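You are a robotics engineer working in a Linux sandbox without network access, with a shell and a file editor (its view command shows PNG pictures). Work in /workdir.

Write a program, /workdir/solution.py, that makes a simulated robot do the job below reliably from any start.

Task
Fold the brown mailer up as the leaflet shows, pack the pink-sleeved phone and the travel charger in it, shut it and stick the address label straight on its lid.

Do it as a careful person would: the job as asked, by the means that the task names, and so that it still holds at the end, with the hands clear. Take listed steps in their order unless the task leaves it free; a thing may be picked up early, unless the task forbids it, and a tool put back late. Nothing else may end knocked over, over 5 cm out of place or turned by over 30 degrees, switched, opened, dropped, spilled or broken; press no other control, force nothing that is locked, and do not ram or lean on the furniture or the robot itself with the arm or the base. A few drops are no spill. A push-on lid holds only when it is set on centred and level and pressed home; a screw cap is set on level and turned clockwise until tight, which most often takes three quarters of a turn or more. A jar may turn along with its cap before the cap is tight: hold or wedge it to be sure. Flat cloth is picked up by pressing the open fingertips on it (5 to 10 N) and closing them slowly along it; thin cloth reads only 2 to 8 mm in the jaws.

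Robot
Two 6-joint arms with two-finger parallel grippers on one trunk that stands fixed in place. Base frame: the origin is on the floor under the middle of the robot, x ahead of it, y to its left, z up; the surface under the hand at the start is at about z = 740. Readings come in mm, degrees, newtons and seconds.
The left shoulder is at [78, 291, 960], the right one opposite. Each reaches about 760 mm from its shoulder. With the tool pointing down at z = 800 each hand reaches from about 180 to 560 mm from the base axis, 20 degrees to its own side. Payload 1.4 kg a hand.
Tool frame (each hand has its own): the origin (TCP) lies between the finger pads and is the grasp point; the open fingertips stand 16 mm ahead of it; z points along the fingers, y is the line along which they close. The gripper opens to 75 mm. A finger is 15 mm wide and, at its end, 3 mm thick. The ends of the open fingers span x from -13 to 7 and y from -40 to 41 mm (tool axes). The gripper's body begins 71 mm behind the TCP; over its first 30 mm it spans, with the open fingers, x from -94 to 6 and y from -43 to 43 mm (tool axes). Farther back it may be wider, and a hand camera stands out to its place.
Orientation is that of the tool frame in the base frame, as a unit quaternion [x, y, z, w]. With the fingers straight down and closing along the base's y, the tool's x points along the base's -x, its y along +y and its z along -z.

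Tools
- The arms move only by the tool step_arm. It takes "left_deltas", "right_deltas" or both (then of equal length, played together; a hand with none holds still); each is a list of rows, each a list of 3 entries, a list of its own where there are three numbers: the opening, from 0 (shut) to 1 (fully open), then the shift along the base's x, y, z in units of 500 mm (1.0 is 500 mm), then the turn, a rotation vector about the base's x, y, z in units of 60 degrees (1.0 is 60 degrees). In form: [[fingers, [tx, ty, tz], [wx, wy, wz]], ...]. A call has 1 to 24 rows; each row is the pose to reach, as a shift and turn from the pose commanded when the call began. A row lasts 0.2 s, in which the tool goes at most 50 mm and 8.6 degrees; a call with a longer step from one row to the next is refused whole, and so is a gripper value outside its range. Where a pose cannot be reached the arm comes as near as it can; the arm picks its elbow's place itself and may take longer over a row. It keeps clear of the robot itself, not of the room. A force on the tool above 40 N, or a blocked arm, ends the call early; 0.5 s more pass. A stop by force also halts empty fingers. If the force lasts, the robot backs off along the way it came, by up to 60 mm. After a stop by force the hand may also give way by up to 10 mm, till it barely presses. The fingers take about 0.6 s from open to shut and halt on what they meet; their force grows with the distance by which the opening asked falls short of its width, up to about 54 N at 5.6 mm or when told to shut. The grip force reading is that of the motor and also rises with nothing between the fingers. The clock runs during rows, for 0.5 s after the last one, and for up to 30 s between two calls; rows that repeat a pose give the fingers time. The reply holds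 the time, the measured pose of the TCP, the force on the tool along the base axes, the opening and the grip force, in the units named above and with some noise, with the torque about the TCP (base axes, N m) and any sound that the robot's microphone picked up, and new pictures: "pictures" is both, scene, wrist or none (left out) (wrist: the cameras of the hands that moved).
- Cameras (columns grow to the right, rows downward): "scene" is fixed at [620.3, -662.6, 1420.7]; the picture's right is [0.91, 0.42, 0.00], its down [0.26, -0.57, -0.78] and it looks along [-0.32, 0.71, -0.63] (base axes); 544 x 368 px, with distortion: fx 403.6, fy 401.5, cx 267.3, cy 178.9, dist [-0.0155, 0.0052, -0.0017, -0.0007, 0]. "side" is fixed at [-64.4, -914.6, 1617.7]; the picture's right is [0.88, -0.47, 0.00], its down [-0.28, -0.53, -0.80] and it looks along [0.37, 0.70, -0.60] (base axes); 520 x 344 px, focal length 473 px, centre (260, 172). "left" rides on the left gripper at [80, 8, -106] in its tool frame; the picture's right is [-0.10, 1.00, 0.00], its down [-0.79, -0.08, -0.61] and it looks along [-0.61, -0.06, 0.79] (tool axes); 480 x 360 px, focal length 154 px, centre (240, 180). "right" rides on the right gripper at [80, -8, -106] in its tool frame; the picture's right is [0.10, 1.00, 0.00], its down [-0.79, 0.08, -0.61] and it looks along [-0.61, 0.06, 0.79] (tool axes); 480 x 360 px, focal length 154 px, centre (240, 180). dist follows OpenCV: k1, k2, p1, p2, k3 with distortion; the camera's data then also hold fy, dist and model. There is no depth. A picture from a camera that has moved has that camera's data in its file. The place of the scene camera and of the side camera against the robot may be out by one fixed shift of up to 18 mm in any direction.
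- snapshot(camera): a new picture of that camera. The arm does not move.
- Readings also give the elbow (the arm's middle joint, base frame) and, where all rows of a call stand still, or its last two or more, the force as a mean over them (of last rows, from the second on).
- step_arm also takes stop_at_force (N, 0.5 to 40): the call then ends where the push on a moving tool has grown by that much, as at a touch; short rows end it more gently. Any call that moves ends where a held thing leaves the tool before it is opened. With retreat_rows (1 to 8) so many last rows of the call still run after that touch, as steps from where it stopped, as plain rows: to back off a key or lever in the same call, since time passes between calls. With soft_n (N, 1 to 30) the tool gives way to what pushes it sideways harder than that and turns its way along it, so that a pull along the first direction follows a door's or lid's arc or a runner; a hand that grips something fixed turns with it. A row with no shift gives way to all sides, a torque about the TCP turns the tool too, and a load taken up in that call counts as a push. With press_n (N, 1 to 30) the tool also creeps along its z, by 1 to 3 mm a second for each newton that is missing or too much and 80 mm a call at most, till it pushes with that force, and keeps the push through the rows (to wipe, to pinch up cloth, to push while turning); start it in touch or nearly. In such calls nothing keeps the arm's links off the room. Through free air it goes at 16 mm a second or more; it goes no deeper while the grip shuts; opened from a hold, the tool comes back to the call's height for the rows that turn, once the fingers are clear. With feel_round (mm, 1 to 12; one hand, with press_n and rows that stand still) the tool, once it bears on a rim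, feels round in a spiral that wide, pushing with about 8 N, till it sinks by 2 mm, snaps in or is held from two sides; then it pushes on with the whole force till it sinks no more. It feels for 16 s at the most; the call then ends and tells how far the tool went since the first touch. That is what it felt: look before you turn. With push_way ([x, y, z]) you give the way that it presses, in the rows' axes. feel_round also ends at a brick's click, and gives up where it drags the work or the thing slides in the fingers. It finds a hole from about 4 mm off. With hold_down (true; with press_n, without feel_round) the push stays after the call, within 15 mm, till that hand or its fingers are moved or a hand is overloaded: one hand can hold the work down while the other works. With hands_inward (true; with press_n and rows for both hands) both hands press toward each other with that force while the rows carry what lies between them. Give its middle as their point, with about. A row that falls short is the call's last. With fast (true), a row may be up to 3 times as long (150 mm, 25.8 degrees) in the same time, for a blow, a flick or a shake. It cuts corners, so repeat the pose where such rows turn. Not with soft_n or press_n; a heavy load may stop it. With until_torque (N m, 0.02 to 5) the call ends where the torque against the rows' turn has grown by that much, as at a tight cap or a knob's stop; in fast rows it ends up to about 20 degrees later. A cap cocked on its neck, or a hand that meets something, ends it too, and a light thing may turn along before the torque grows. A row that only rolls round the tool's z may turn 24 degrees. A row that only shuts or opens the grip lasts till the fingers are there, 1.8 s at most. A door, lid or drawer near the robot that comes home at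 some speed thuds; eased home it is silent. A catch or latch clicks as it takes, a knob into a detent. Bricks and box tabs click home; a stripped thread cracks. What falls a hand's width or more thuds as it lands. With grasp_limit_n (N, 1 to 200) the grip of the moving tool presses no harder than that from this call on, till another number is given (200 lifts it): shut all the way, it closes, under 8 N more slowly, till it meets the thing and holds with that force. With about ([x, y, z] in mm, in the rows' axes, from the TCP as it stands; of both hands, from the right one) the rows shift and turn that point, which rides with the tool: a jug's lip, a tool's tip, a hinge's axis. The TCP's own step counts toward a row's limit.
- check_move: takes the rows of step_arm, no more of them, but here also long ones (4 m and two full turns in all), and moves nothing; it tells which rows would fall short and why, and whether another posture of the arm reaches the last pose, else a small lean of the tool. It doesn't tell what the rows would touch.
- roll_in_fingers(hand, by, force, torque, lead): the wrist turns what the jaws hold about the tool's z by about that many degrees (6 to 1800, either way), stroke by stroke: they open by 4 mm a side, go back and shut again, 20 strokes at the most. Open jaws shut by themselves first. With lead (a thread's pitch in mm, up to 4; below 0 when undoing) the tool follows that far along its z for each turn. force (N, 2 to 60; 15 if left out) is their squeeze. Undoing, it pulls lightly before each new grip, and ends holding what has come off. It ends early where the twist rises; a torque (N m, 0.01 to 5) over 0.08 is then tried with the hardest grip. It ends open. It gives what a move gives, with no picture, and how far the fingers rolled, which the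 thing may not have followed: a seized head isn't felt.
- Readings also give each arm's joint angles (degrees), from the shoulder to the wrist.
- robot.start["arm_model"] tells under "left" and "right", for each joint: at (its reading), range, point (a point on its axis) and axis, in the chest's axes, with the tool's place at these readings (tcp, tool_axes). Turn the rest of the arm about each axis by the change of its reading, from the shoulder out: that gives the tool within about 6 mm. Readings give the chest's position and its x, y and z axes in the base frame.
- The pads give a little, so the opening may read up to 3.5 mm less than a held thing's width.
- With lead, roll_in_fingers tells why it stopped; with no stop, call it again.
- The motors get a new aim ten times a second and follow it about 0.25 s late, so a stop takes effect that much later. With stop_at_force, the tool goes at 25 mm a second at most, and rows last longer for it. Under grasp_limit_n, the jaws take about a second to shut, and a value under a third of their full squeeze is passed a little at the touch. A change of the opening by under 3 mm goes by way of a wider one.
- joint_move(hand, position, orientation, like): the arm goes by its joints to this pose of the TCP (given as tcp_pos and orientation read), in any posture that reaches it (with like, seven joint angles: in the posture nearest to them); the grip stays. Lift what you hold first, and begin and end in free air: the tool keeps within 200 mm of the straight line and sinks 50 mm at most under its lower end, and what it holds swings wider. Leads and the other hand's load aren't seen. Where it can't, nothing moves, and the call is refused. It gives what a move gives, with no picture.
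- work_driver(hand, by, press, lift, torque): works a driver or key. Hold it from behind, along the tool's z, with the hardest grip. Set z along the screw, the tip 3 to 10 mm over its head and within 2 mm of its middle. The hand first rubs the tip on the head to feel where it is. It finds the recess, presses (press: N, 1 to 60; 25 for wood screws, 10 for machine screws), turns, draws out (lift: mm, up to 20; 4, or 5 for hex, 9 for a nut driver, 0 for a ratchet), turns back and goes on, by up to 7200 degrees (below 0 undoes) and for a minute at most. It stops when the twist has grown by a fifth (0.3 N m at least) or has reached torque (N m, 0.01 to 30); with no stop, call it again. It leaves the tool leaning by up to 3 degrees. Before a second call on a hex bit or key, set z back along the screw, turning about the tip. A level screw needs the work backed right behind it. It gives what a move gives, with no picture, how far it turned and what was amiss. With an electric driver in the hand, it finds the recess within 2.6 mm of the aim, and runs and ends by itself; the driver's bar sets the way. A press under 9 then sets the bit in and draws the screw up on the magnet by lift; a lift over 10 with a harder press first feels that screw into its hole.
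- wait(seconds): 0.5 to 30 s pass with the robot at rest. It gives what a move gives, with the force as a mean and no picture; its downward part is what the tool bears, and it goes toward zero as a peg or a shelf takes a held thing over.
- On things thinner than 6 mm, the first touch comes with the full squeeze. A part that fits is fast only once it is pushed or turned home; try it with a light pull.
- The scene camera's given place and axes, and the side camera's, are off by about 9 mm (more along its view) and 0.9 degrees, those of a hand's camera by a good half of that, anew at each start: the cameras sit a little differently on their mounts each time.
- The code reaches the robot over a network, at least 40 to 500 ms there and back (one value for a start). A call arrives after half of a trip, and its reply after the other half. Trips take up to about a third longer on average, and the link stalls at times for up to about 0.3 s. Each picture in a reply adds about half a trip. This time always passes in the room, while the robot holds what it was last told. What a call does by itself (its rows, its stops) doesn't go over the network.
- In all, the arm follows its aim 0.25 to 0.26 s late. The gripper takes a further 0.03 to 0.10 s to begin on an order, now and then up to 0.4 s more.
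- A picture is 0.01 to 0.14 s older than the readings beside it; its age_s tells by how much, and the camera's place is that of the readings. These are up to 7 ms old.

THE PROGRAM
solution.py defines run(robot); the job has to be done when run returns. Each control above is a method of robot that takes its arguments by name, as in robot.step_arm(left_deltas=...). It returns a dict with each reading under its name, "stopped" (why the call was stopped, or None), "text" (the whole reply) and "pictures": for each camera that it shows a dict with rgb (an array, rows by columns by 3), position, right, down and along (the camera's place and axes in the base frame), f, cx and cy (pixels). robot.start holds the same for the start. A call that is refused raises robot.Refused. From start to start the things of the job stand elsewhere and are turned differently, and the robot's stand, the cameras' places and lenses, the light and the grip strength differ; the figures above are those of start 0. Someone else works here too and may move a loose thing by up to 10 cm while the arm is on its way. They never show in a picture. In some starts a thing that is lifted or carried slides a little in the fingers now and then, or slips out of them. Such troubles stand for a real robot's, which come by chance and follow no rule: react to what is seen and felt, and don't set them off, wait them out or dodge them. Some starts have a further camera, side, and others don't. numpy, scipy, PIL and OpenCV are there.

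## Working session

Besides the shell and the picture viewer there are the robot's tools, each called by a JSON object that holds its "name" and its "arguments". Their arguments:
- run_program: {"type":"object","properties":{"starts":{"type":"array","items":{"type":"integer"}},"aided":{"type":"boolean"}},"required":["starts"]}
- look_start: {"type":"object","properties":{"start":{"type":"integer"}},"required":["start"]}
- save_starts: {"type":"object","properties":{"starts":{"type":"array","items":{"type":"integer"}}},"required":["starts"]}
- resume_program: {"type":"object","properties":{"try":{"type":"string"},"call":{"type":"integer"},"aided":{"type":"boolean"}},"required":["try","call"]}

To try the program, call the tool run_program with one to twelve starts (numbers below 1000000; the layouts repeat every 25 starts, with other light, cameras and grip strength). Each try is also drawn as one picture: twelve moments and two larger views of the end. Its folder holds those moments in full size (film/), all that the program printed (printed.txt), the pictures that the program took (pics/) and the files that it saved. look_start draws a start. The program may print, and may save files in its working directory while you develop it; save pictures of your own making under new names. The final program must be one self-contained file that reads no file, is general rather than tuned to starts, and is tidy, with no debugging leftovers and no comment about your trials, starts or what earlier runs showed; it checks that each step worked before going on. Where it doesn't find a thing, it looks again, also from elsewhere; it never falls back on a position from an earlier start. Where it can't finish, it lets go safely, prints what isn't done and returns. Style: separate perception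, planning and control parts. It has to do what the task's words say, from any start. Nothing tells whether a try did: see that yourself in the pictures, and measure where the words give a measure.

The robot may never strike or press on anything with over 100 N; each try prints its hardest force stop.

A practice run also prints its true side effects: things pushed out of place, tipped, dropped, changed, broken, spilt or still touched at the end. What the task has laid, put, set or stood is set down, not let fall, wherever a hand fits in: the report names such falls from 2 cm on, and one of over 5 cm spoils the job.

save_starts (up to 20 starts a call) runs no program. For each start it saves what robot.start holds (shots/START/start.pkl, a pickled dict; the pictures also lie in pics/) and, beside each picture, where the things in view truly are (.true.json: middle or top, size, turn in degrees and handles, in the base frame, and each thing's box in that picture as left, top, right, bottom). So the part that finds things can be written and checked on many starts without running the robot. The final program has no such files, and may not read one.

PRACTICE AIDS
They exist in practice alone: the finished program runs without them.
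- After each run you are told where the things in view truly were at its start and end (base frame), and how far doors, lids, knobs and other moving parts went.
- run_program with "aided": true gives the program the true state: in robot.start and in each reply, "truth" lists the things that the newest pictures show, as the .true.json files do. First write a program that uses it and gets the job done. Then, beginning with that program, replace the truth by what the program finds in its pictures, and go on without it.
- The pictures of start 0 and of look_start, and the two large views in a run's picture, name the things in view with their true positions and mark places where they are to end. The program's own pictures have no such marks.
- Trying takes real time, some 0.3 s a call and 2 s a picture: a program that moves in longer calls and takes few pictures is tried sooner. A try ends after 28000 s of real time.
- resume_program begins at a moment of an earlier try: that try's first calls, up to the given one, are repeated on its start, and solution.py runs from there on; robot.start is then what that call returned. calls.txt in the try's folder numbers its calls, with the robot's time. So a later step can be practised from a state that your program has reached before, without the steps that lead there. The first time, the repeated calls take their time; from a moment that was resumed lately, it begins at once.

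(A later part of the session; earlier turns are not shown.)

```bash
cd /workdir && cat src/30_arm.py src/40_plan.py
```

```text
# ============================================================================ arm control

JOINTS = [0, 1, 3, 4, 5, 6]                                     # the third reading is a fixed joint
COMPLIANCE = np.array([0.72, 0.72, 0.72, 5.4, 5.4, 5.4])        # motor control, degrees per N m
FLEX = np.array([0.05, 0.05, 0.05, 0.75, 0.75, 0.75])           # beyond the motor, degrees per N m
SAG = np.array([0.0, 0.05, 0.05, 0.65, 1.3, 0.0])               # the same under the gripper's own weight
FRICTION = np.array([0.18, 0.45, 0.42, 0.28, 0.3, 0.3])         # degrees by which a joint trails
TIP = shift(4.5, 0, 17.5)                                       # between the fingertips, in the tool frame
OPEN = 75.0
FAST, BRISK, SLOW = 40.0, 15.0, 5.0                             # mm per row

Stop = namedtuple("Stop", "pose gap step push", defaults=(None, FAST, (0, 0, 0)))
Stop.__doc__ = "A fingertip pose to reach, the opening, the pace, and the force (N) to exert there."


class Trouble(Exception):
    """A step did not go as planned."""


def blend(a, b, share):
    pose = turn(share * turn_of(b @ inv(a))) @ a
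    pose[:3, 3] = a[:3, 3] + share * (b[:3, 3] - a[:3, 3])
    return pose


def difference(a, b):
    """Shift and turn that lead from pose b to pose a."""
    return np.concatenate([a[:3, 3] - b[:3, 3], turn_of(a @ inv(b))])


class Arm:
    """Kinematics of one arm, both as its motors read them and as calibrated."""

    SLACK = np.array([3.0] * 6 + [15, 15, 8, 0.4, 0.4, 1.5] + [4, 4, 4, 0.5, 0.5, 0.5])

    def __init__(self, hand, start):
        model = start["arm_model"][hand]
        chest = shift(*start["chest position"])
        chest[:3, :3] = Rotation.from_matrix(np.transpose(start["chest axes"])).as_matrix()
        self.hand = hand
        self.zero = np.array(model["at"])[JOINTS]
        self.limits = np.array(model["range"])[JOINTS].T
        self.points = apply(chest, np.array(model["point"])[JOINTS])
        self.axes = unit(np.array(model["axis"])[JOINTS]) @ chest[:3, :3].T
        self.tool = shift(*model["tcp"])
        self.tool[:3, :3] = Rotation.from_matrix(np.transpose(model["tool_axes"])).as_matrix()
        self.tool = chest @ self.tool
        self.set_errors(np.zeros(18))

    def set_errors(self, errors):
        """Joint offsets, the error of the arm's foot and that of the camera's mount."""
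        self.errors = errors
        self.foot = nudge(errors[6:12], self.points[0])
        self.mount = nudge(errors[12:], np.zeros(3))

    def chain(self, q):
        """Tool pose as read, with each joint's place and axis."""
        pose, points, axes = np.eye(4), np.empty((6, 3)), np.empty((6, 3))
        for k in range(6):
            points[k], axes[k] = pose[:3, :3] @ self.points[k] + pose[:3, 3], pose[:3, :3] @ self.axes[k]
            step = turn(self.axes[k] * (q[k] - self.zero[k]))
            step[:3, 3] = self.points[k] - step[:3, :3] @ self.points[k]
            pose = pose @ step
        return pose @ self.tool, points, axes

    def levers(self, q):
        """Joint torques (N m) per newton on the fingertip, one row for each joint."""
        pose, points, axes = self.chain(q)
        return np.cross(axes, (pose @ TIP)[:3, 3] - points) / 1000

    def tip(self, q, load=0.0):
        """True fingertip pose at these motor angles, with `load` as outer torques on the joints."""
        pose, points, axes = self.chain(q)
        weight = np.cross(axes, apply(pose, (0, 0, -80)) - points)[:, 2] * -0.008
        return self.foot @ self.chain(q + self.errors[:6] + SAG * weight + FLEX * load)[0] @ TIP

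    def camera(self, q, read, load=0.0):
        """True pose of the hand's camera, given its pose as read."""
        return self.tip(q, load) @ inv(self.chain(q)[0] @ TIP) @ read @ self.mount

    def solve(self, goal, q, forward=None):
        """Motor angles near q that give this fingertip pose, and how far they miss it."""
        forward = forward or self.tip
        for _ in range(25):
            miss = difference(goal, forward(q))
            if np.abs(miss).max() < 0.05:
                break
            pose, points, axes = self.chain(q)
            slope = np.vstack([np.radians(np.cross(axes, (pose @ TIP)[:3, 3] - points)).T, axes.T])
            change = np.linalg.solve(slope.T @ slope + 0.002 * np.eye(6), slope.T @ miss)
            q = np.clip(q + change * min(1, 30 / np.abs(change).max()), *self.limits)
        return q, np.abs(miss).max()

    def calibrate(self, sightings, fingertips):
        """Fit the errors to camera poses found in pictures and to the fingertips seen in them.

        A sighting is (motor angles, camera pose as read, view with the pose found, its covariance).
        """
        q, read, view, _ = sightings[0]
        nominal = inv(self.chain(q)[0]) @ read
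        floor = np.diag([0.6 ** 2] * 3 + [0.2 ** 2] * 3)
        weights = [np.linalg.cholesky(np.linalg.inv(cover + floor)).T for *_, cover in sightings]

        def misses(errors):
            self.set_errors(errors)
            out = []
            for (q, read, view, _), weight in zip(sightings, weights):
                change = view.pose @ inv(self.camera(q, read))
                out.append(weight @ np.concatenate([apply(change, view.pivot) - view.pivot, turn_of(change)]))
            return np.array(out)

        def residuals(errors):
            seen = misses(errors).ravel()
            tips = (view.project(SEEN_FINGERTIPS, nominal @ self.mount) - fingertips) / 0.5
            return np.concatenate([seen, tips.ravel(), errors / self.SLACK])

        errors = self.errors
        for loss in ("soft_l1", "cauchy"):
            errors = least_squares(residuals, errors, loss=loss, f_scale=2.0, x_scale=self.SLACK, ftol=1e-4).x
        return np.sqrt(np.mean(misses(errors) ** 2, axis=1))


class Hand:
    """What one arm was told and what it reads."""

    def __init__(self, name, start):
        self.name, self.arm = name, Arm(name, start)
        self.read(start)
        self.opening = self.gap
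        self.forget_aim()

    def read(self, reply):
        pose = shift(*reply[f"{self.name}_tcp_pos"])
        pose[:3, :3] = Rotation.from_quat(reply[f"{self.name}_orientation"]).as_matrix()
        q = np.array(reply[f"{self.name}_joint angles"])[JOINTS]
        self.q = self.arm.solve(pose @ TIP, q, lambda a: self.arm.chain(a)[0] @ TIP)[0]
        self.gap = reply[f"{self.name}_finger_gap"]

    def forget_aim(self):
        """Take the motors' aim to be where they stand."""
        self.aim, self.plan, self.lead, self.trim = self.q.copy(), self.q.copy(), np.zeros(6), np.zeros(6)
        self.goal, self.push = self.arm.tip(self.q), np.zeros(3)

    @property
    def load(self):
        """Outer torques on the joints."""
        return (self.q - self.aim + FRICTION * self.lead + self.trim) / COMPLIANCE

    @property
    def pose(self):
        return self.arm.tip(self.q, self.load)

    @property
    def place(self):
        return self.pose[:3, 3]

    @property
    def force(self):
        """Force that the fingertip exerts, from how far the joints trail their aim."""
        weight = COMPLIANCE / FRICTION
        return -np.linalg.lstsq(self.arm.levers(self.q) * weight[:, None], self.load * weight, rcond=None)[0]

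    def rows(self, stops):
        """Aims and openings, row by row, that lead through these stops."""
        rows, goal, push, plan, lead, opening = [], self.goal, self.push, self.plan, self.lead, self.opening
        if any(stop.step >= FAST for stop in stops):
            self.trim = np.zeros(6)
        for stop in stops:
            way = difference(stop.pose, goal)
            travel = np.linalg.norm(way[:3]) + 4 * np.linalg.norm(stop.push - push)
            count = int(max(1, np.ceil(travel / stop.step), np.ceil(np.linalg.norm(way[3:]) / 7)))
            for share in np.arange(1, count + 1) / count:
                force = push + share * (stop.push - push)
                torque = self.arm.levers(plan) @ force
                q, miss = self.arm.solve(blend(goal, stop.pose, share), plan, lambda a: self.arm.tip(a, -torque))
                if miss > 3:
                    raise Trouble(f"the {self.name} hand cannot reach {np.round(stop.pose[:3, 3])}")
                lead, plan = np.clip(lead + (q - plan) / 0.1, -1, 1), q
                aim = np.clip(q + FRICTION * lead + self.trim + COMPLIANCE * torque, *self.arm.limits)
                rows.append((aim, opening if stop.gap is None else opening + share * (stop.gap - opening)))
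            goal, push, opening = stop.pose, np.array(stop.push, float), rows[-1][1]
        return rows, (goal, push, plan, lead)

    def deltas(self, rows):
        start = self.arm.chain(self.aim)[0]
        ways = [difference(self.arm.chain(aim)[0], start) for aim, _ in rows]
        return [[float(np.clip(gap / OPEN, 0, 1)), (way[:3] / 500).tolist(), (way[3:] / 60).tolist()]
                for way, (_, gap) in zip(ways, rows)]


class Rig:
    """Both hands and the cameras."""

    def __init__(self, robot):
        self.robot = robot
        self.hands = {name: Hand(name, robot.start) for name in HANDS}
        self.heard = ""

    def __getitem__(self, name):
        return self.hands[name]

    def _take(self, reply):
        for hand in self.hands.values():
            hand.read(reply)
        self.heard += reply["text"]
        return reply

    def move(self, paths, **options):
        """Lead each hand named in `paths` through its stop or list of stops."""
        plans = {name: self[name].rows([s] if isinstance(s, Stop) else s) for name, s in paths.items()}
        count = max(len(rows) for rows, _ in plans.values())
        for first in range(0, count, 24):
            part = {name: (rows + rows[-1:] * count)[first:min(first + 24, count)] for name, (rows, _) in plans.items()}
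            deltas = {f"{name}_deltas": self[name].deltas(rows) for name, rows in part.items()}
            reply = self._take(self.robot.step_arm(**deltas, **options))
            for name, rows in part.items():
                self[name].aim, self[name].opening = rows[-1]
            if reply["stopped"] or "short" in reply["text"] or "reach" in reply["text"]:
                for name in paths:
                    self[name].forget_aim()
                raise Trouble(reply["stopped"] or "a hand fell short of its goal")
        for name, (_, end) in plans.items():
            hand = self[name]
            hand.goal, hand.push, hand.plan, hand.lead = end

    def anchor(self, name):
        """In free air: give the motors an aim that is known exactly."""
        hand = self[name]
        pose = hand.arm.chain(hand.q)[0]
        hand.forget_aim()
        self._take(self.robot.joint_move(hand=name, position=pose[:3, 3].tolist(),
                                         orientation=Rotation.from_matrix(pose[:3, :3]).as_quat().tolist()))

    def settle(self, *names, within=1.2):
        """In free air: make up for what the joints' friction left undone."""
        for _ in range(3):
            off = [self[name] for name in names if np.linalg.norm(self[name].place - self[name].goal[:3, 3]) > within]
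            for hand in off:
                short = hand.plan - hand.q
                onward = (hand.aim - hand.q) * np.sign(short) > 0.6 * FRICTION
                needed = np.abs(short) > 0.06
                hand.trim = np.where(needed, np.where(onward, hand.trim + short, 0), hand.trim)
                hand.lead = np.where(needed & ~onward, np.sign(short), hand.lead)
            if off:
                self.move({hand.name: Stop(hand.goal, step=SLOW) for hand in off})

    def trace(self, name, stops, limit=12.0):
        """Follow the stops one call at a time, each time adding the force that the work resists with.

        A stop's own push is kept as it is; the felt force is added across it only.
        """
        hand = self[name]
        for stop in stops:
            way = unit(stop.push)
            force = hand.force - way * (way @ hand.force)
            force *= min(1, limit / max(np.linalg.norm(force), 1e-6))
            self.move({name: stop._replace(push=force + stop.push)})

    def look(self, name):
        """A new picture of one camera, or None if the robot has no such camera."""
        try:
            picture = self.robot.snapshot(camera=name)["pictures"][name]
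        except self.robot.Refused:
            return None
        view = View(name, picture)
        if name in HANDS:
            hand = self[name]
            view.read, view.q = view.pose, hand.q
            view.pose = hand.arm.camera(hand.q, view.read, hand.load)
            view.pivot, view.slack = hand.place, np.array([1.2] * 3 + [0.3] * 3)
        return view


# ============================================================================ planning

UPRIGHT = np.array([[0, -1, 0, 0], [-1, 0, 0, 0], [0, 0, -1, 0], [0, 0, 0, 1.0]])
FINGER = 4.0                # half the thickness of the shut fingertips
FACING_ROBOT = -90.0        # the mailer's yaw with its front wall toward the robot


def stance(side, u, v, z, heading=0.0, pitch=0.0, roll=0.0, finger=0.0):
    """Fingertip pose in the mailer's frame, given as for its right side and mirrored for the left.

    Upright, the fingers point down and close along u, with the camera toward the front. Roll leans
    the hand outward, pitch leans it to the front, heading turns it so that it looks inward.
    The point given lies `finger` mm from the middle toward the outer finger.
    """
    return (shift(side * u, v, z) @ rz(side * heading) @ rx(pitch) @ ry(side * roll)
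            @ shift(-side * finger, 0, 0) @ UPRIGHT)


def turns_of(pose):
    """Heading, pitch and roll (see stance) of a hand turned this way from upright."""
    return Rotation.from_matrix(pose[:3, :3]).as_euler("ZXY", degrees=True)


CALIBRATION_STANCES = [        # u, v, z, heading, pitch, roll
    (170, 20, 90, 10, -5, 45), (90, 70, 60, -10, -10, 40), (30, -10, 80, 0, 20, 5), (70, -60, 60, 55, 15, 10),
    (120, -20, 70, 85, -15, -10), (100, -90, 70, 35, 20, 35), (130, -40, 120, -15, 10, 0),
]


class Swing:
    """A spot on a panel's outer face (right side of the mailer) as one crease is folded."""

    def __init__(self, panel, x, y, crease, folds=None):
        self.panel, self.spot, self.crease, self.folds = panel, shift(x, y, -CARD / 2), crease, folds or {}

    def frame(self, angle):
        """The spot's frame: y points away from the panel's crease, z the way that it folds."""
        return Mailer((0, 0, 0), {**self.folds, self.crease: angle}).frames(np.eye(4))[self.panel] @ self.spot

    def point(self, angle, out=0.0, behind=0.0):
        return apply(self.frame(angle), (0, out, -behind))

    def behind(self, angle, turns, depth, clear=0.0):
        """Where the shut fingertips are when they reach `depth` past this spot of an edge and bear on the panel."""
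        frame, axis = self.frame(angle), -stance(1, 0, 0, 0, *turns)[:3, 2]
        normal = frame[:3, 2]
        axis = unit(axis - min(0, axis @ normal) * normal)
        return frame[:3, 3] - depth * axis - (FINGER + clear) * unit(normal - (normal @ axis) * axis)

    def force(self, angle, inward, onward):
        return self.frame(angle)[:3, :3] @ (0, -inward, onward)


def rest_angle(fold):
    """Where a crease springs back to after it was folded this far."""
    return max(0.0, 0.56 * (fold - 8))


def sweep(start, end, step=10.0):
    return np.linspace(start, end, int(np.ceil(abs(end - start) / step)) + 1)
```

```bash
cd /workdir && cat src/50_job.py src/dev.py src/x12.py src/x13.py mk.py
```

```text
# ============================================================================ the job

class Job:
    def __init__(self, robot):
        self.rig = Rig(robot)
        self.mailer = None

    def at(self, side, *where, gap=None, step=FAST, push=(0, 0, 0), **turns):
        """A stop for the hand on this side, given in the mailer's frame (see stance)."""
        pose = self.mailer.pose
        force = pose[:3, :3] @ (side * push[0], push[1], push[2])
        return Stop(pose @ stance(side, *where, **turns), gap, step, force)

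    def calibrate(self):
        """Learn each arm's errors from its views of the flat blank."""
        self.park(-1, 1)
        for side, name in SIDE_HAND.items():
            hand, sightings = self.rig[name], []
            for where in CALIBRATION_STANCES:
                self.rig.move({name: self.at(side, *where, gap=OPEN)})
                view = self.rig.look(name)
                view.slack = np.array([10.0] * 3 + [4.0] * 3)
                fit = Fit([view], self.mailer, (0, 0, 0), reaches=(25, 18, 12, 7, 4, 3, 3))
                if fit.inliers > 60 and fit.share > 0.75:
                    sightings.append((view.q, view.read, view, fit.covariance[3:, 3:]))
            misses = hand.arm.calibrate(sightings, find_fingertips([s[2] for s in sightings]))
            hand.goal = hand.arm.tip(hand.plan)
            self.park(side)

    def park(self, *sides):
        self.rig.move({SIDE_HAND[side]: self.at(side, 210, -40, 150, 10, 5, 10) for side in sides})

    def hold(self, side, u, v, force=15.0, turns=(0, 10, 25), gap=0):
        """Press the blank down with the shut fingers."""
        self.rig.move({SIDE_HAND[side]: [self.at(side, u, v, 90, *turns, gap=gap),
                                         self.at(side, u, v, 10, *turns, step=BRISK),
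                                         self.at(side, u, v, CARD, *turns, step=SLOW, push=(0, 0, -force))]})

    def lift_off(self, side, height=90.0):
        hand = self.rig[SIDE_HAND[side]]
        here = hand.pose
        self.rig.move({hand.name: [Stop(here, None, BRISK), Stop(shift(0, 0, height) @ here, None, BRISK)]})

    def scoop(self, side, edge, angle, push, lift, turns, finger):
        """Lift a flat flap by pressing a finger's pad against its edge; it stays part of the way up."""
        hand = self.rig[SIDE_HAND[side]]

        def stop(fold, out, rise=0.0, **more):
            return self.at(side, *edge.point(fold, out, -rise), *turns(fold), gap=2 * abs(finger), finger=finger, **more)

        def bearing(fold, share, step):
            return stop(fold, -0.5, -0.5, step=step, push=edge.force(fold, push, lift * share))

        self.rig.move({hand.name: [stop(0, 7, 50), stop(0, 7, 6, step=BRISK)]})
        self.rig.settle(hand.name)
        self.rig.move({hand.name: stop(0, 7, -0.5, step=3, push=(0, 0, -3))})
        self.rig.move({hand.name: [stop(0, -0.5, -0.5, step=2.5, push=edge.force(0, 3, -2.5)),
                                   stop(0, -0.5, -0.5, step=4, push=edge.force(0, push, -2.5))]})
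        tell(self, 'edge', hand.name)
        self.rig.move({hand.name: [bearing(a, min(1, a / 8), 4) for a in np.linspace(1, angle, 24)]})
        tell(self, 'lifted', hand.name)
        if np.linalg.norm(hand.place - hand.goal[:3, 3]) > 12:
            self.lift_off(side, 30)
            return False
        rest = rest_angle(angle)
        self.rig.move({hand.name: [bearing(a, (a - rest) / (angle - rest), BRISK) for a in sweep(angle, rest)]
                       + [stop(rest, 0, step=BRISK), stop(rest, 15, step=BRISK)]})
        return True

    def crank(self, side, wall, angle):
        """Take a raised ear between the fingers and turn its wall up by it."""
        name, sense = SIDE_HAND[side], 1 if wall == "back" else -1
        ear, lean = (wall + "_ear", 1), 40
        x, first = (-20, -17) if wall == "back" else (30, 14)
        rim, grip = Swing(ear, x, 52, ear), Swing(ear, x, 38, wall, {ear: 90 - lean})
        axis, v = np.array([sind(lean), 0, cosd(lean)]), grip.point(0)[1]

        def stop(point, gap, fold=0, step=SLOW, push=(0, 0, 0)):
            turns = turns_of(rx(sense * fold) @ ry(lean) @ rx(first))
            return self.at(side, *point, *turns, gap=gap, finger=max(gap, CARD) / 2, step=step, push=push)

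        self.rig.move({name: [stop((158, v, 30), 24, step=FAST), stop((155, v, 6), 24, step=BRISK), stop((139, v, 6), 24)]
                       + [stop(rim.point(a) - depth * axis, 24, push=rim.force(a, 0.5, lift))
                          for a, depth, lift in ((22, 11, 0.5), (35, 12, 1.2), (48, 14, 1.2))]})
        tell(self, 'in', name)
        self.rig.move({name: [stop(grip.point(0), 0)] * 2})
        tell(self, 'pinch', name)
        self.rig.move({name: [stop(grip.point(a), 0, a, 8) for a in sweep(0, angle, 6)]})
        tell(self, 'crank', name)
        rest = rest_angle(angle)
        self.rig.move({name: [stop(grip.point(a), 0, a, BRISK) for a in sweep(angle, rest)]
                       + [stop(grip.point(rest), 24, rest, 3), stop(grip.point(rest, 25, 12), 24, rest, 10)]})

    def flatten(self, side, wall, fold):
        """Press back down the ear by which a wall was raised."""
        ear, sense = (wall + "_ear", 1), 1 if wall == "back" else -1
        spot = Swing(ear, -sense * 14, 42, ear, {wall: fold})

        def stop(fold, above, push=0.0, step=BRISK):
            return self.at(side, *spot.point(fold, 0, -CARD - above), 0, 10, 15, gap=0, step=step, push=(0, 0, -push))

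        self.rig.move({SIDE_HAND[side]: [stop(30, 25, step=FAST), stop(26, 0), stop(12, 0, 1.5, SLOW), stop(-3, 0, 3, SLOW),
                                         stop(-3, 0, 3), stop(10, 10), stop(10, 50, step=FAST)]})

    def push_round(self, side, contact, start, end, force, limit, inward=0.0):
        """Push a raised flap on round its crease with the shut fingers, then let it spring back.

        contact(angle) gives the edge that the fingers reach past, by how much, and the hand's turns.
        The force follows what the flap needs, up to the limit. Returns the angle reached.
        """
        hand = self.rig[SIDE_HAND[side]]

        def stop(fold, push=0.0, step=10):
            edge, depth, turns = contact(fold)
            frame, point = edge.frame(fold), edge.behind(fold, turns, depth)
            way, axis = frame[:3, 2], -stance(1, 0, 0, 0, *turns)[:3, 2]
            grip = -inward * max(0, way @ axis) * unit(axis - way * (way @ axis))
            return self.at(side, *point, *turns, gap=0, step=step, push=push * (way + grip))

        grid = np.arange(start - 10, 186.0)
        track = np.array([stop(a).pose[:3, 3] for a in grid])
        aim = reached = start
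        for _ in range(20):
            last, aim = aim, min(end, max(aim, reached + (18 if reached < 100 else 12)))
            self.rig.move({hand.name: [stop(a, force * min(1, (a - start) / (8 + 0.8 * start)))
                                       for a in sweep(last, aim, 7)[1 if aim > last else 0:]]})
            gaps = np.linalg.norm(track - hand.place, axis=1)
            reached = grid[gaps.argmin()]
            lag = (hand.goal[:3, 3] - hand.place) @ unit(stop(aim, 1).push)
            tell(self, 'round %.0f/%.0f ff %.1f lag %.0f' % (reached, aim, force, lag), hand.name)
            if gaps.min() > 22 or lag < -22:
                raise Trouble("the finger left its way round the crease")
            if reached >= end - 3 or (force >= limit and aim - reached > 6):
                break
            force = min(limit, force * (1 + np.clip((aim - reached) / 40, -0.2, 0.4 if reached > 130 else 0.2)))
        rest = rest_angle(reached)
        self.rig.move({hand.name: [stop(a, force * max(0, (a - rest) / (reached - rest)) ** 2, BRISK)
                                   for a in sweep(reached, rest - 8)]})
        return reached


import pickle, base64, zlib, time
np.set_printoptions(precision=1,suppress=True,linewidth=200)
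class Spy:
    def __init__(s,robot):
        s.r=robot;s.start=robot.start;s.Refused=robot.Refused;s.log=[];s.truth={};s.n=N0;s.tag='';s.rig=None;s.shown={};s.all=False;s.note('start',{},robot.start)
    def note(s,f,k,o):
        for t in (o.get('truth') or []): s.truth[t['name']]=t;t['n']=s.n
        s.log.append(dict(f=f,n=s.n,tag=s.tag,o=o))
    def __getattr__(s,f):
        def call(**k):
            s.n+=1;o=getattr(s.r,f)(**k);s.note(f,k,o)
            extra=[l for l in o['text'].split('\n') if l and not l.startswith(('stops so','t:','left_','right_','chest','left joints','right joints','truth','picture'))]
            if extra and f!='snapshot': print('  #%d'%s.n,f,' / '.join(extra)[:220])
            return o
        return call
    def box(s):
        b=s.truth['brown mailer'];return [*b['centre'][:2],b['yaw']]
    def angles(s):
        sh=lambda n:''.join(w[0] for w in n.split()[2:]) if n!='brown mailer lid' else 'lid'
        b=s.truth.get('brown mailer',{})
        w='%.0f,%.0f,%.0f %.0f t%s '%(*b['centre'],b['yaw'],b.get('tilt'));old=s.shown.get('box');s.shown['box']=w
        return (w if w!=old else '')+' '.join('%s=%.0f'%(sh(n),t['now']) for n,t in s.truth.items() if 'now' in t and t.get('n')==s.n and (s.all and abs(t['now'])>2 or abs(t['now']-s.shown.get(n,0))>1.5) and not s.shown.update({n:t['now']}))
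def checkpoint(job,name):
    r=job.rig.robot;job.rig.robot=None;job.rig.heard=''
    def plain(x):
        if isinstance(x,dict): return {k:plain(v) for k,v in x.items()}
        if type(x).__module__==Rig.__module__ and hasattr(x,'__dict__') and not isinstance(x,tuple): return ('@',type(x).__name__,plain(x.__dict__))
        return x
    pickle.dump(dict(n=r.n,job=plain(job),truth=r.truth),open(f'cp_{name}.pkl','wb'));job.rig.robot=r
    print('CP',name,r.n)
def restore(spy):
    def build(x):
        if isinstance(x,dict): return {k:build(v) for k,v in x.items()}
        if isinstance(x,tuple) and len(x)==3 and isinstance(x[0],str) and x[0]=='@':
            o=object.__new__(globals()[x[1]]);o.__dict__.update(build(x[2]));return o
        return x
    d=pickle.loads(zlib.decompress(base64.b64decode(STATE)));job=build(d['job']);[h.__dict__.setdefault('trim',np.zeros(6)) for h in job.rig.hands.values()];job.rig.robot=spy;spy.truth=d['truth'];return job
def tell(job,tag,*names,pic=None):
    r=job.rig.robot;r.tag=tag
    r.all=bool(pic)
    if pic: [r.snapshot(camera=c) for c in pic.split()]
    B=inv(job.mailer.pose);s=tag
    for h in names:
        H=job.rig[h];s+=f' {h[0]}{apply(B,H.place)} e{B[:3,:3]@(H.place-H.goal[:3,3])} F{B[:3,:3]@H.force} g{H.gap:.0f}'
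    print(' '.join(s.replace('[ ','[').split()),'|',r.angles())
    r.log[-1]['tips']={h:(job.rig[h].pose,job.rig[h].gap) for h in HANDS}
def cheat(job):
    job.mailer.place[:]=job.rig.robot.box()
def run(robot):
    spy=Spy(robot);t=time.time()
    try: experiment(restore(spy) if STATE else Job(spy),spy)
    except Exception:
        import traceback;print(traceback.format_exc()[-900:])
    pickle.dump(spy.log,open('log.pkl','wb'));print('calls',spy.n,'real %.0f'%(time.time()-t))
def experiment(job,r):
    G=job.rig;h='left'
    job.hold(1,70,25,25,(90,35,-5))
    any(job.scoop(-1,Swing(('front_ear',1),24,52,('front_ear',1)),36,7,1.3,lambda a:(0,5,8),22) for _ in range(3));tell(job,'rest',h)
    job.crank(-1,'front',42);job.flatten(-1,'front',15);tell(job,'flat',h,pic=h);cheat(job)
    checkpoint(job,'a');W=Swing('front',-48,58,'front');T=(90,35,-25)
    p=W.behind(13,T,10,0)
    G.move({h:[job.at(-1,48,-135,60,*T,gap=0),job.at(-1,p[0],p[1]-10,p[2],*T,step=BRISK),job.at(-1,*p,*T,step=SLOW,push=(0,2,0))]});tell(job,'behind',h)
    a=job.push_round(-1,lambda a:(W,10,T),13,52,4.3,5,1.5)
    G.move({h:[job.at(-1,*W.behind(22,T,d,c),*T,step=8) for d,c in ((10,8),(18,6),(18,0))]});tell(job,'deeper',h)
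    job.push_round(-1,lambda a:(W,np.interp(a,(70,130),(18,14)),T),22,165,5,14,1.0);job.lift_off(-1);tell(job,'rest',h,pic=h)
    job.park(-1);job.lift_off(1);cheat(job);checkpoint(job,'front')
    job.hold(1,50,10,25,(90,35,0));tell(job,'hold','right',pic='left')
    any(job.scoop(-1,Swing(('back_ear',1),-24,52,('back_ear',1)),36,7,1.3,lambda a:(0,5,8),22) for _ in range(3));tell(job,'rest',h)
    job.crank(-1,'back',64);job.flatten(-1,'back',28);tell(job,'flat',h,pic=h);cheat(job);checkpoint(job,'b')
    T=(0,10,50)
    c=lambda a:(Swing('lid',np.interp(a,(26,58),(135,87)),np.interp(a,(60,110),(58,27)),'back'),16,T)
    p=c(26)[0].behind(26,T,16,5)
    G.move({h:[job.at(-1,175,p[1]-30,p[2]+30,*T,gap=0),job.at(-1,155,p[1],p[2],*T,step=BRISK),job.at(-1,*p,*T,step=10)]});tell(job,'behind',h)
    job.push_round(-1,c,26,80,2.4,5,1.0);tell(job,'rest',h,pic=h)
    job.lift_off(1);job.hold(1,150,20,28,(0,10,25));checkpoint(job,'c')
    c=lambda a:(Swing('lid',87,np.interp(a,(60,110),(58,27)),'back'),16,T)
    job.push_round(-1,c,40,162,2.5,8);tell(job,'rest',h,pic=h)
    G.move({h:Stop(shift(0,70,0)@G[h].goal)});job.park(-1);job.lift_off(1);tell(job,'rest',h,pic='left right');cheat(job);checkpoint(job,'back')
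def experiment(job,r):
    G=job.rig;h='left'
    W=Swing('front',-48,58,'front');T=(90,35,-25)
    p=W.behind(13,T,10,0)
    G.move({h:[job.at(-1,48,-135,60,*T,gap=0),job.at(-1,p[0],p[1]-10,p[2],*T,step=BRISK),job.at(-1,*p,*T,step=SLOW,push=(0,2,0))]})
    a=job.push_round(-1,lambda a:(W,10,T),13,52,4.3,5,1.5)
    G.move({h:[job.at(-1,*W.behind(22,T,d,c),*T,step=8) for d,c in ((10,8),(18,6),(18,0))]})
    a=job.push_round(-1,lambda a:(W,np.interp(a,(70,110),(18,8)),T),22,132,5,10,1.0);tell(job,'rest',h,pic='right')
    def st(a,f=0): return job.at(-1,*W.behind(a,T,10),*T,step=15,push=W.force(a,0,f))
    for k in range(3):
        G.move({h:[st(a,4*max(0,a-65)/65) for a in sweep(60,130)]});tell(job,'max',h)
        if k==2: r.wait(seconds=30);tell(job,'waited',h)
        G.move({h:[st(a,4*max(0,a-65)/65) for a in sweep(130,55)]});tell(job,'rest',h,pic='right')
    checkpoint(job,'r')
    a=job.push_round(-1,lambda a:(W,8,T),62,168,3.5,25);tell(job,'rest',h,pic='right')
import sys,glob,pickle,zlib,base64
# mk.py EXP [RUN CP]: build solution.py from the modules, the dev harness and an experiment
src=''.join(open(f).read() for f in sorted(glob.glob('src/[0-9]*.py')))
if sys.argv[1]!='final':
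    st,n='',0
    if len(sys.argv)>2:
        r=sys.argv[2].split('_');d=sorted(glob.glob(f'runs/{int(r[0]):03d}_*{r[1] if r[1:] else ""}'))[0];b=open(f'{d}/cp_{sys.argv[3]}.pkl','rb').read();st=base64.b64encode(zlib.compress(b)).decode();n=pickle.loads(b)['n'];print('resume',d[5:],n)
    src+=open('src/dev.py').read()+f'\nSTATE="{st}"\nN0={n}\n'+open(f'src/{sys.argv[1]}.py').read()
compile(src,'solution.py','exec');open('solution.py','w').write(src)
```

View /workdir/v/leaflet.png

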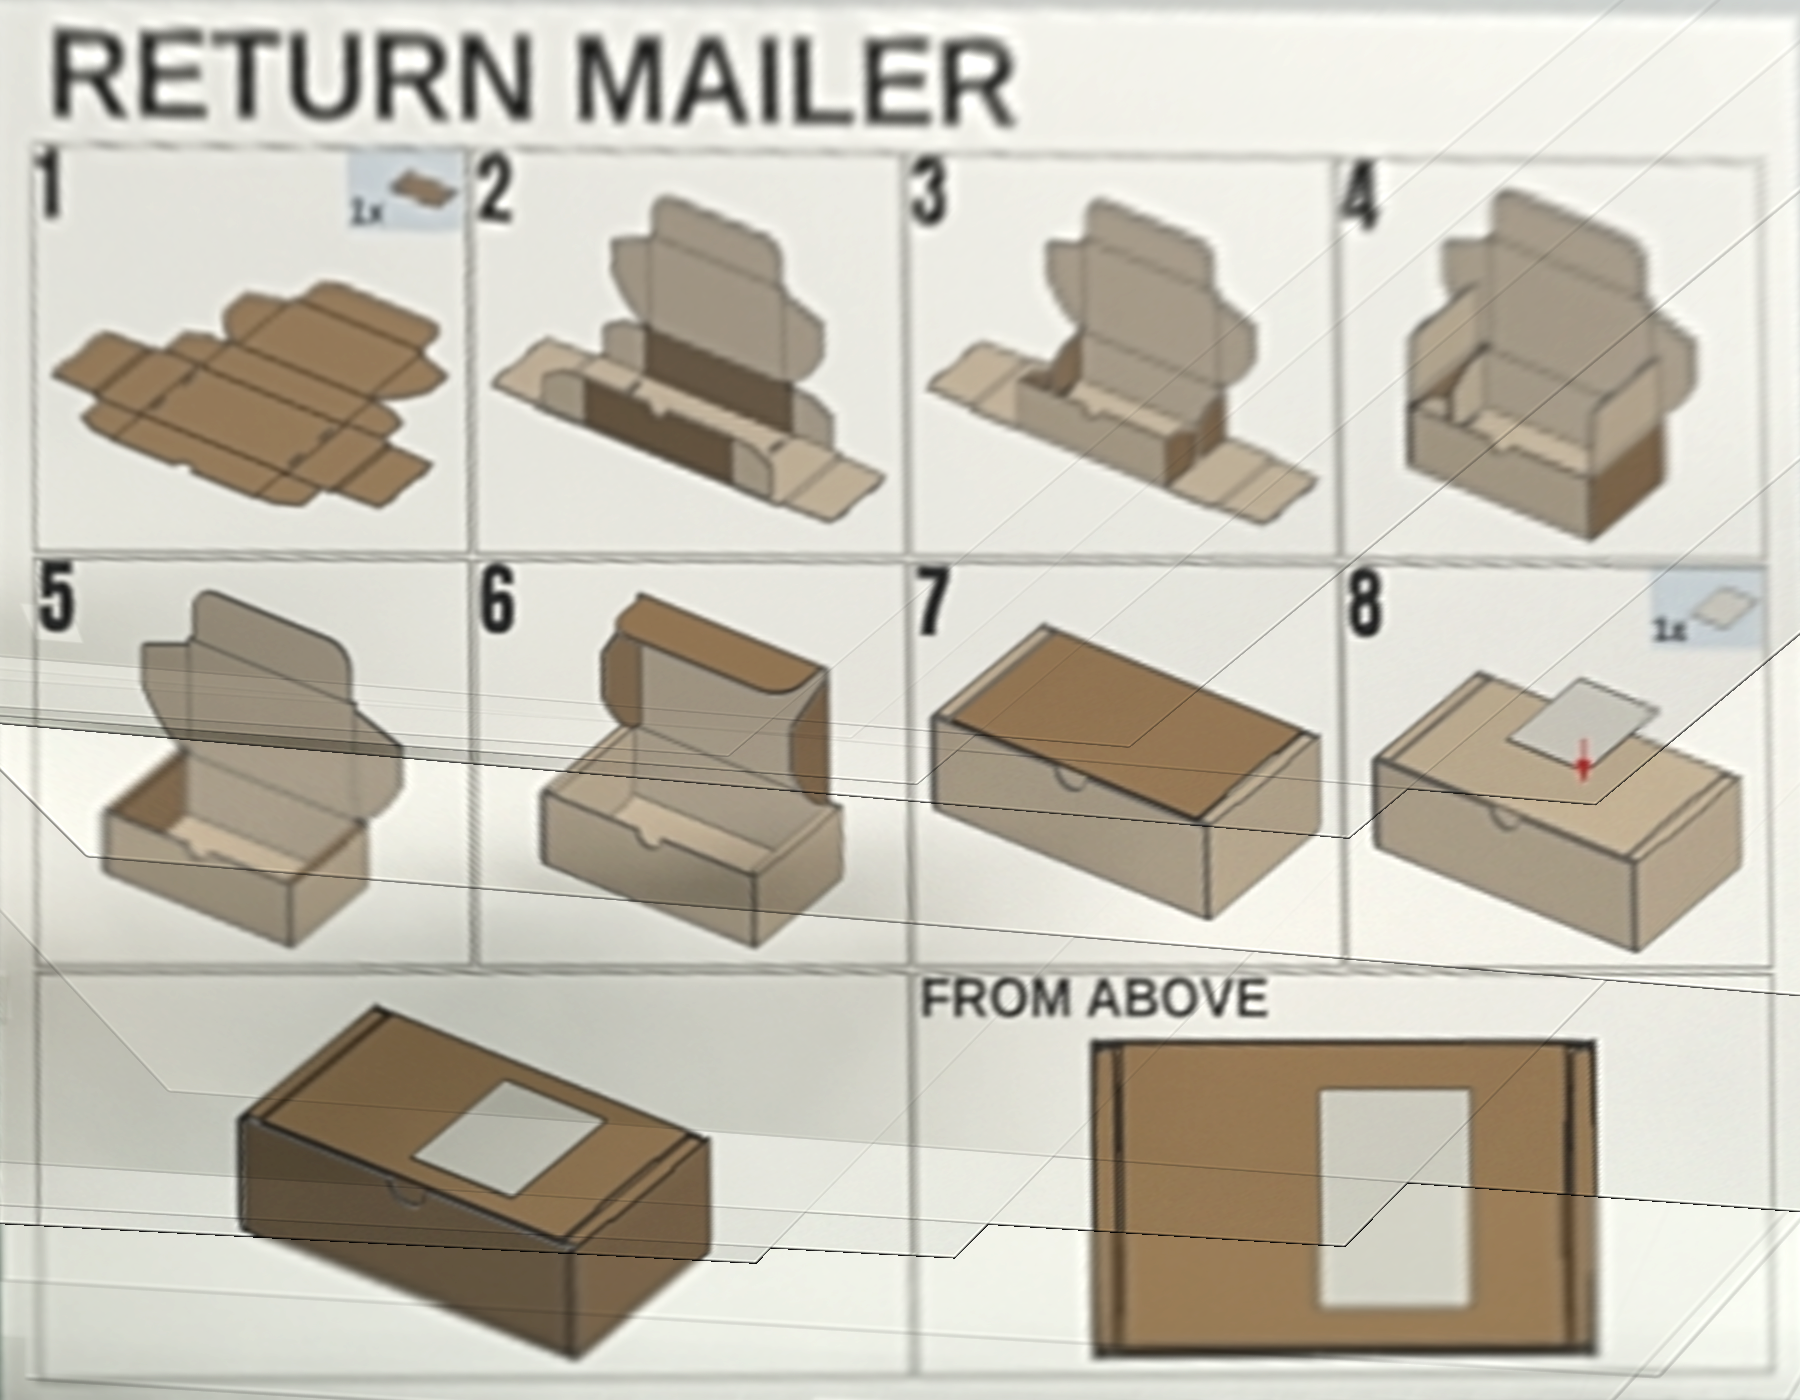

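```bash
cd /workdir && cat clear.py && cat t7.py && cat dv.py mont.py && ls runs | tail -8 && cat shots/2/pics/*scene.true.json | head -c 5000
```

```text
exec(open('/workdir/dv.py').read())
for f in ['30_arm','40_plan']: exec(open(f'/workdir/src/{f}.py').read())
LV=[(0,-7,4,3),(20,-28,4,5.5),(45,-50,4,11),(55,-70,5,22),(62,-100,6,24),(75,-100,6,24)]
def grip(gap):
    out={}
    a=np.array(LV,float)
    for s in (-1,1):
        P=[]
        for z in np.arange(0,75.1,2.5):
            x0,x1,t=[np.interp(z,a[:,0],a[:,k]) for k in (1,2,3)]
            for x in np.linspace(x0,x1,int((x1-x0)/2.5)+2):
                for y in np.linspace(0,t,int(t/3)+2): P.append((x,s*(gap/2+y),-z))
        P=np.array(P);out['tip%+d'%s]=P[P[:,2]>-8];out['f%+d'%s]=P[P[:,2]<=-8]
    g=lambda *r:np.stack(np.meshgrid(*r),-1).reshape(-1,3)
    out['body']=g(np.arange(-105,7,3.),np.arange(-43,44,3.),-np.arange(75,101,3.))
    c=g(np.arange(-32,33,4.),np.arange(-32,33,4.),-np.arange(100,220,4.));out['motor']=c[np.hypot(c[:,0],c[:,1])<33]+(-48,0,0)
    out['cam']=np.vstack([g(*[np.arange(-12,13,3.)]*3)+(83,0,-135),g(np.arange(-20,80,3.),[0],[-135])])
    return out
def dist(P,name,frame):
    L=apply(inv(frame),P);ol=PANELS[name].outline[:,:2];q=L[:,:2]
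    d=np.full(len(q),1e9);ins=np.ones(len(q),bool)
    for a,b in zip(ol,np.roll(ol,-1,0)):
        e=b-a;t=np.clip((q-a)@e/max(e@e,1e-9),0,1);d=np.minimum(d,np.linalg.norm(q-a-t[:,None]*e,axis=1))
    hull=cv2.convexHull(ol.astype(np.float32))[:,0]
    for a,b in zip(hull,np.roll(hull,-1,0)):
        e=b-a;ins&=(e[0]*(q[:,1]-a[1])-e[1]*(q[:,0]-a[0]))>=0
    d[ins]=0
    return np.hypot(d,np.maximum(np.abs(L[:,2])-1.5,0)).min()
def check(pose,gap,folds,show=10):
    M=Mailer((0,0,0),folds);F=M.frames(np.eye(4));res=[]
    for part,P in grip(gap).items():
        P=apply(pose,P)
        if P[:,2].min()<show and 'tip' not in part and part[0]!='f' or P[:,2].min()<0: res.append((P[:,2].min(),part,'table'))
        for n,f in F.items():
            d=dist(P,n,f)
            if d<show: res.append((d,part,n if isinstance(n,str) else '%s%+d'%n))
    return ' '.join(f'{p}/{n}:{d:.0f}' for d,p,n in sorted(res)[:30])
UP={'front':90,'back':90};EARS={**UP,**{(e,s):90 for e in('front_ear','back_ear') for s in(-1,1)}}
BOX={**EARS,**{(e,s):90 for e in('outer','top','inner') for s in(-1,1)}}
exec(open('clear.py').read())
for wall,x,first,sense,A in (('back',-20,-17,1,(0,30,64)),('front',30,14,-1,(0,20,42))):
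  ear=(wall+'_ear',1);G=Swing(ear,x,38,wall,{ear:50})
  for a in A:
    T=turns_of(rx(sense*a)@ry(40)@rx(first));print(wall,a,T,G.point(a),check(stance(1,*G.point(a),*T),3,{wall:a,ear:50,**({'front':80} if sense>0 else {})},30))
  T=turns_of(ry(40)@rx(first));print('low',check(stance(1,139,G.point(0)[1],6,*T,finger=12),24,{ear:14},25))
import pickle,glob
for f in ['00_head','10_model','20_see']: exec(open(f'/workdir/src/{f}.py').read())
np.set_printoptions(precision=1,suppress=True,linewidth=200)
def rlog(n,s=None): return pickle.load(open(sorted(glob.glob(f'/workdir/runs/{n:03d}_start{"*" if s is None else s}'))[0]+'/log.pkl','rb'))
def tool(o,h):
    T=shift(*o[h+'_tcp_pos']);T[:3,:3]=Rotation.from_quat(o[h+'_orientation']).as_matrix();return T
def draw(view,mailer,con=None,k=2):
    I=cv2.resize((255*(view.rgb[...,::-1]/255.)**.75).astype(np.uint8),None,fx=k,fy=k,interpolation=cv2.INTER_CUBIC)
    P=lambda p:tuple(np.round(((p+.5)*k-.5)*8).astype(int).tolist())
    for ol in mailer.outlines():
        for a,b in zip(ol,np.roll(ol,-1,0)):
            pts=a+(b-a)*np.linspace(0,1,12)[:,None];ok=view.sees(pts,-100);px=view.project(pts[ok])
            for p,q in zip(px,px[1:]): cv2.line(I,P(p),P(q),(255,80,0),1,cv2.LINE_AA,3)
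    if con is not None:
        for p in con.edges[con.found]: cv2.circle(I,P(p),10,(0,0,255),-1,cv2.LINE_AA,3)
    return I[::-1,::-1].copy() if view.name in HANDS else I
def sheet(ims,cols,f='/workdir/v/a.png'):
    h=max(i.shape[0] for i in ims);w=max(i.shape[1] for i in ims)
    ims=[np.pad(i,((0,h-i.shape[0]),(0,w-i.shape[1]),(0,0))) for i in ims]
    while len(ims)%cols: ims.append(ims[0]*0)
    cv2.imwrite(f,np.vstack([np.hstack(ims[k:k+cols]) for k in range(0,len(ims),cols)]))
import cv2,numpy as np,glob,sys
# usage: mont.py run cols scale [crop x0,y0,x1,y1] pattern...
run=sorted(glob.glob(f'runs/{int(sys.argv[1]):03d}_*'))[0];cols=int(sys.argv[2]);sc=float(sys.argv[3]);a=sys.argv[4:];crop=None
if a[0].count(',')==3: crop=list(map(int,a[0].split(',')));a=a[1:]
fs=[]
for p in a: fs+=sorted(glob.glob(f'{run}/{p}.png' if '/' in p else f'{run}/pics/{p}.png'))
ims=[]
for f in fs:
    i=cv2.imread(f)
    if 'left' in f or 'right' in f: i=i[::-1,::-1]
    if crop: i=i[crop[1]:crop[3],crop[0]:crop[2]]
    i=(255*(i/255.)**0.75).astype(np.uint8)
    i=cv2.resize(i,None,fx=sc,fy=sc,interpolation=cv2.INTER_CUBIC if sc>1 else cv2.INTER_AREA)
    cv2.putText(i,f.split('/')[-1][:-4],(3,14),0,0.5,(0,255,255),1);ims.append(i)
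h=max(i.shape[0] for i in ims);w=max(i.shape[1] for i in ims)
ims=[np.pad(i,((0,h-i.shape[0]),(0,w-i.shape[1]),(0,0))) for i in ims]
while len(ims)%cols: ims.append(ims[0]*0)
cv2.imwrite('v/a.png',np.vstack([np.hstack(ims[k:k+cols]) for k in range(0,len(ims),cols)]));print(len(fs))
035_start2
036_start2
037_start2
038_start2
039_start2
040_start2
041_start2
042_start2
{"time_s": 0.0, "things": [{"name": "brown mailer", "centre": [395.0, -31.0, 741.0], "size": [196.0, 113.0, 3.0], "yaw": -90.0, "tilt": 0, "foot_top_z": [740.0, 743.0], "box": [179, 154, 246, 204]}, {"name": "pink-sleeved phone", "centre": [289.0, 353.0, 748.0], "size": [132.0, 57.0, 17.0], "yaw": 93.0, "tilt": 0, "foot_top_z": [740.0, 757.0], "box": [307, 196, 353, 230]}, {"name": "brown mailer inside", "top": [399.0, -31.0, 743.0], "size": [152.0, 86.0], "yaw": -90.0}, {"name": "travel charger", "centre": [466.0, 368.0, 749.0], "size": [56.0, 38.0, 19.0], "yaw": -29.0, "tilt": 0, "foot_top_z": [740.0, 759.0], "box": [292, 249, 314, 270]}, {"name": "address label", "centre": [326.0, -352.0, 815.0], "size": [60.0, 80.0, 0.0], "yaw": -87.0, "tilt": 0, "foot_top_z": [814.0, 816.0], "box": [139, 101, 165, 120]}, {"name": "brown mailer front wall", "centre": [310.0, -31.0, 741.0], "moves": "turns", "axis": [0.0, 1.0, 0.0], "pivot": [339.0, -31.0, 741.0], "now": 0.0, "shut_open": [90.0, 0.0], "box": [202, 144, 256, 180]}, {"name": "brown mailer right front ear", "centre": [311.0, -151.0, 741.0], "handles": [[315.0, -171.0, 741.0]], "moves": "turns", "axis": [-1.0, 0.0, 0.0], "pivot": [309.0, -126.0, 741.0], "now": -0.0, "shut_open": [90.0, 0.0], "box": [192, 140, 213, 153]}, {"name": "brown mailer right outer wall", "centre": [396.0, -159.0, 741.0], "moves": "turns", "axis": [-1.0, 0.0, 0.0], "pivot": [396.0, -129.0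, 741.0], "now": -0.0, "shut_open": [90.0, 0.0], "box": [166, 145, 202, 175]}, {"name": "brown mailer right wall top", "centre": [396.0, -191.0, 741.0], "moves": "turns", "axis": [-1.0, 0.0, 0.0], "pivot": [396.0, -187.0, 741.0], "now": 0.0, "shut_open": [90.0, 0.0], "box": [166, 146, 188, 166]}, {"name": "brown mailer left front ear", "centre": [311.0, 88.0, 741.0], "handles": [[315.0, 108.0, 741.0]], "moves": "turns", "axis": [1.0, 0.0, 0.0], "pivot": [309.0, 63.0, 741.0], "now": -0.0, "shut_open": [90.0, 0.0], "box": [246, 169, 265, 186]}, {"name": "brown mailer right inner wall", "centre": [396.0, -223.0, 741.0], "handles": [[396.0, -244.0, 741.0]], "moves": "turns", "axis": [-1.0, 0.0, 0.0], "pivot": [396.0, -194.0, 741.0], "now": 0.0, "shut_open": [90.0, 0.0], "box": [155, 139, 187, 165]}, {"name": "brown mailer back wall", "centre": [481.0, -31.0, 741.0], "moves": "turns", "axis": [0.0, -1.0, 0.0], "pivot": [452.0, -31.0, 741.0], "now": -0.0, "shut_open": [90.0, 0.0], "box": [167, 176, 224, 217]}, {"name": "brown mailer left inner wall", "centre": [395.0, 161.0, 741.0], "handles": [[395.0, 181.0, 741.0]], "moves": "turns", "axis": [1.0, 0.0, 0.0], "pivot": [395.0, 132.0, 741.0], "now": 0.0, "shut_open": [90.0, 0.0], "box": [241, 191, 275, 222]}, {"name": "brown mailer right back ear", "centre": [480.0, -151.0, 741.0], "handles": [[476.0, -170.0, 741.0]], "moves": "turns", "axis": [-1.0, 0.0, 0.0], "pivot": [482.0, -126.0, 741.0], "now": 0.0, "shut_open": [90.0, 0.0], "box": [160, 170, 179, 186]}, {"name": "brown mailer left wall top", "centre": [395.0, 129.0, 741.0], "moves": "turns", "axis": [1.0, 0.0, 0.0], "pivot": [395.0, 125.0, 741.0], "now": 0.0, "shut_open": [90.0, 0.0], "box": [240, 189, 261, 214]}, {"name": "brown mailer left outer wall", "centre": [395.0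, 96.0, 741.0], "moves": "turns", "axis": [1.0, 0.0, 0.0], "pivot": [395.0, 67.0, 741.0], "now": -0.0, "shut_open": [90.0, 0.0], "box": [224, 180, 261, 214]}]}
```

```bash
cd /workdir && sed -i 's/np.interp(a,(70,130),(18,14)),T),22,165,5,14,1.0)/np.interp(a,(70,110),(18,8)),T),22,158,5,16,1.0)/' src/x12.py && python3 mk.py x12 14 cal
```

```text
resume 014_start2 33
```

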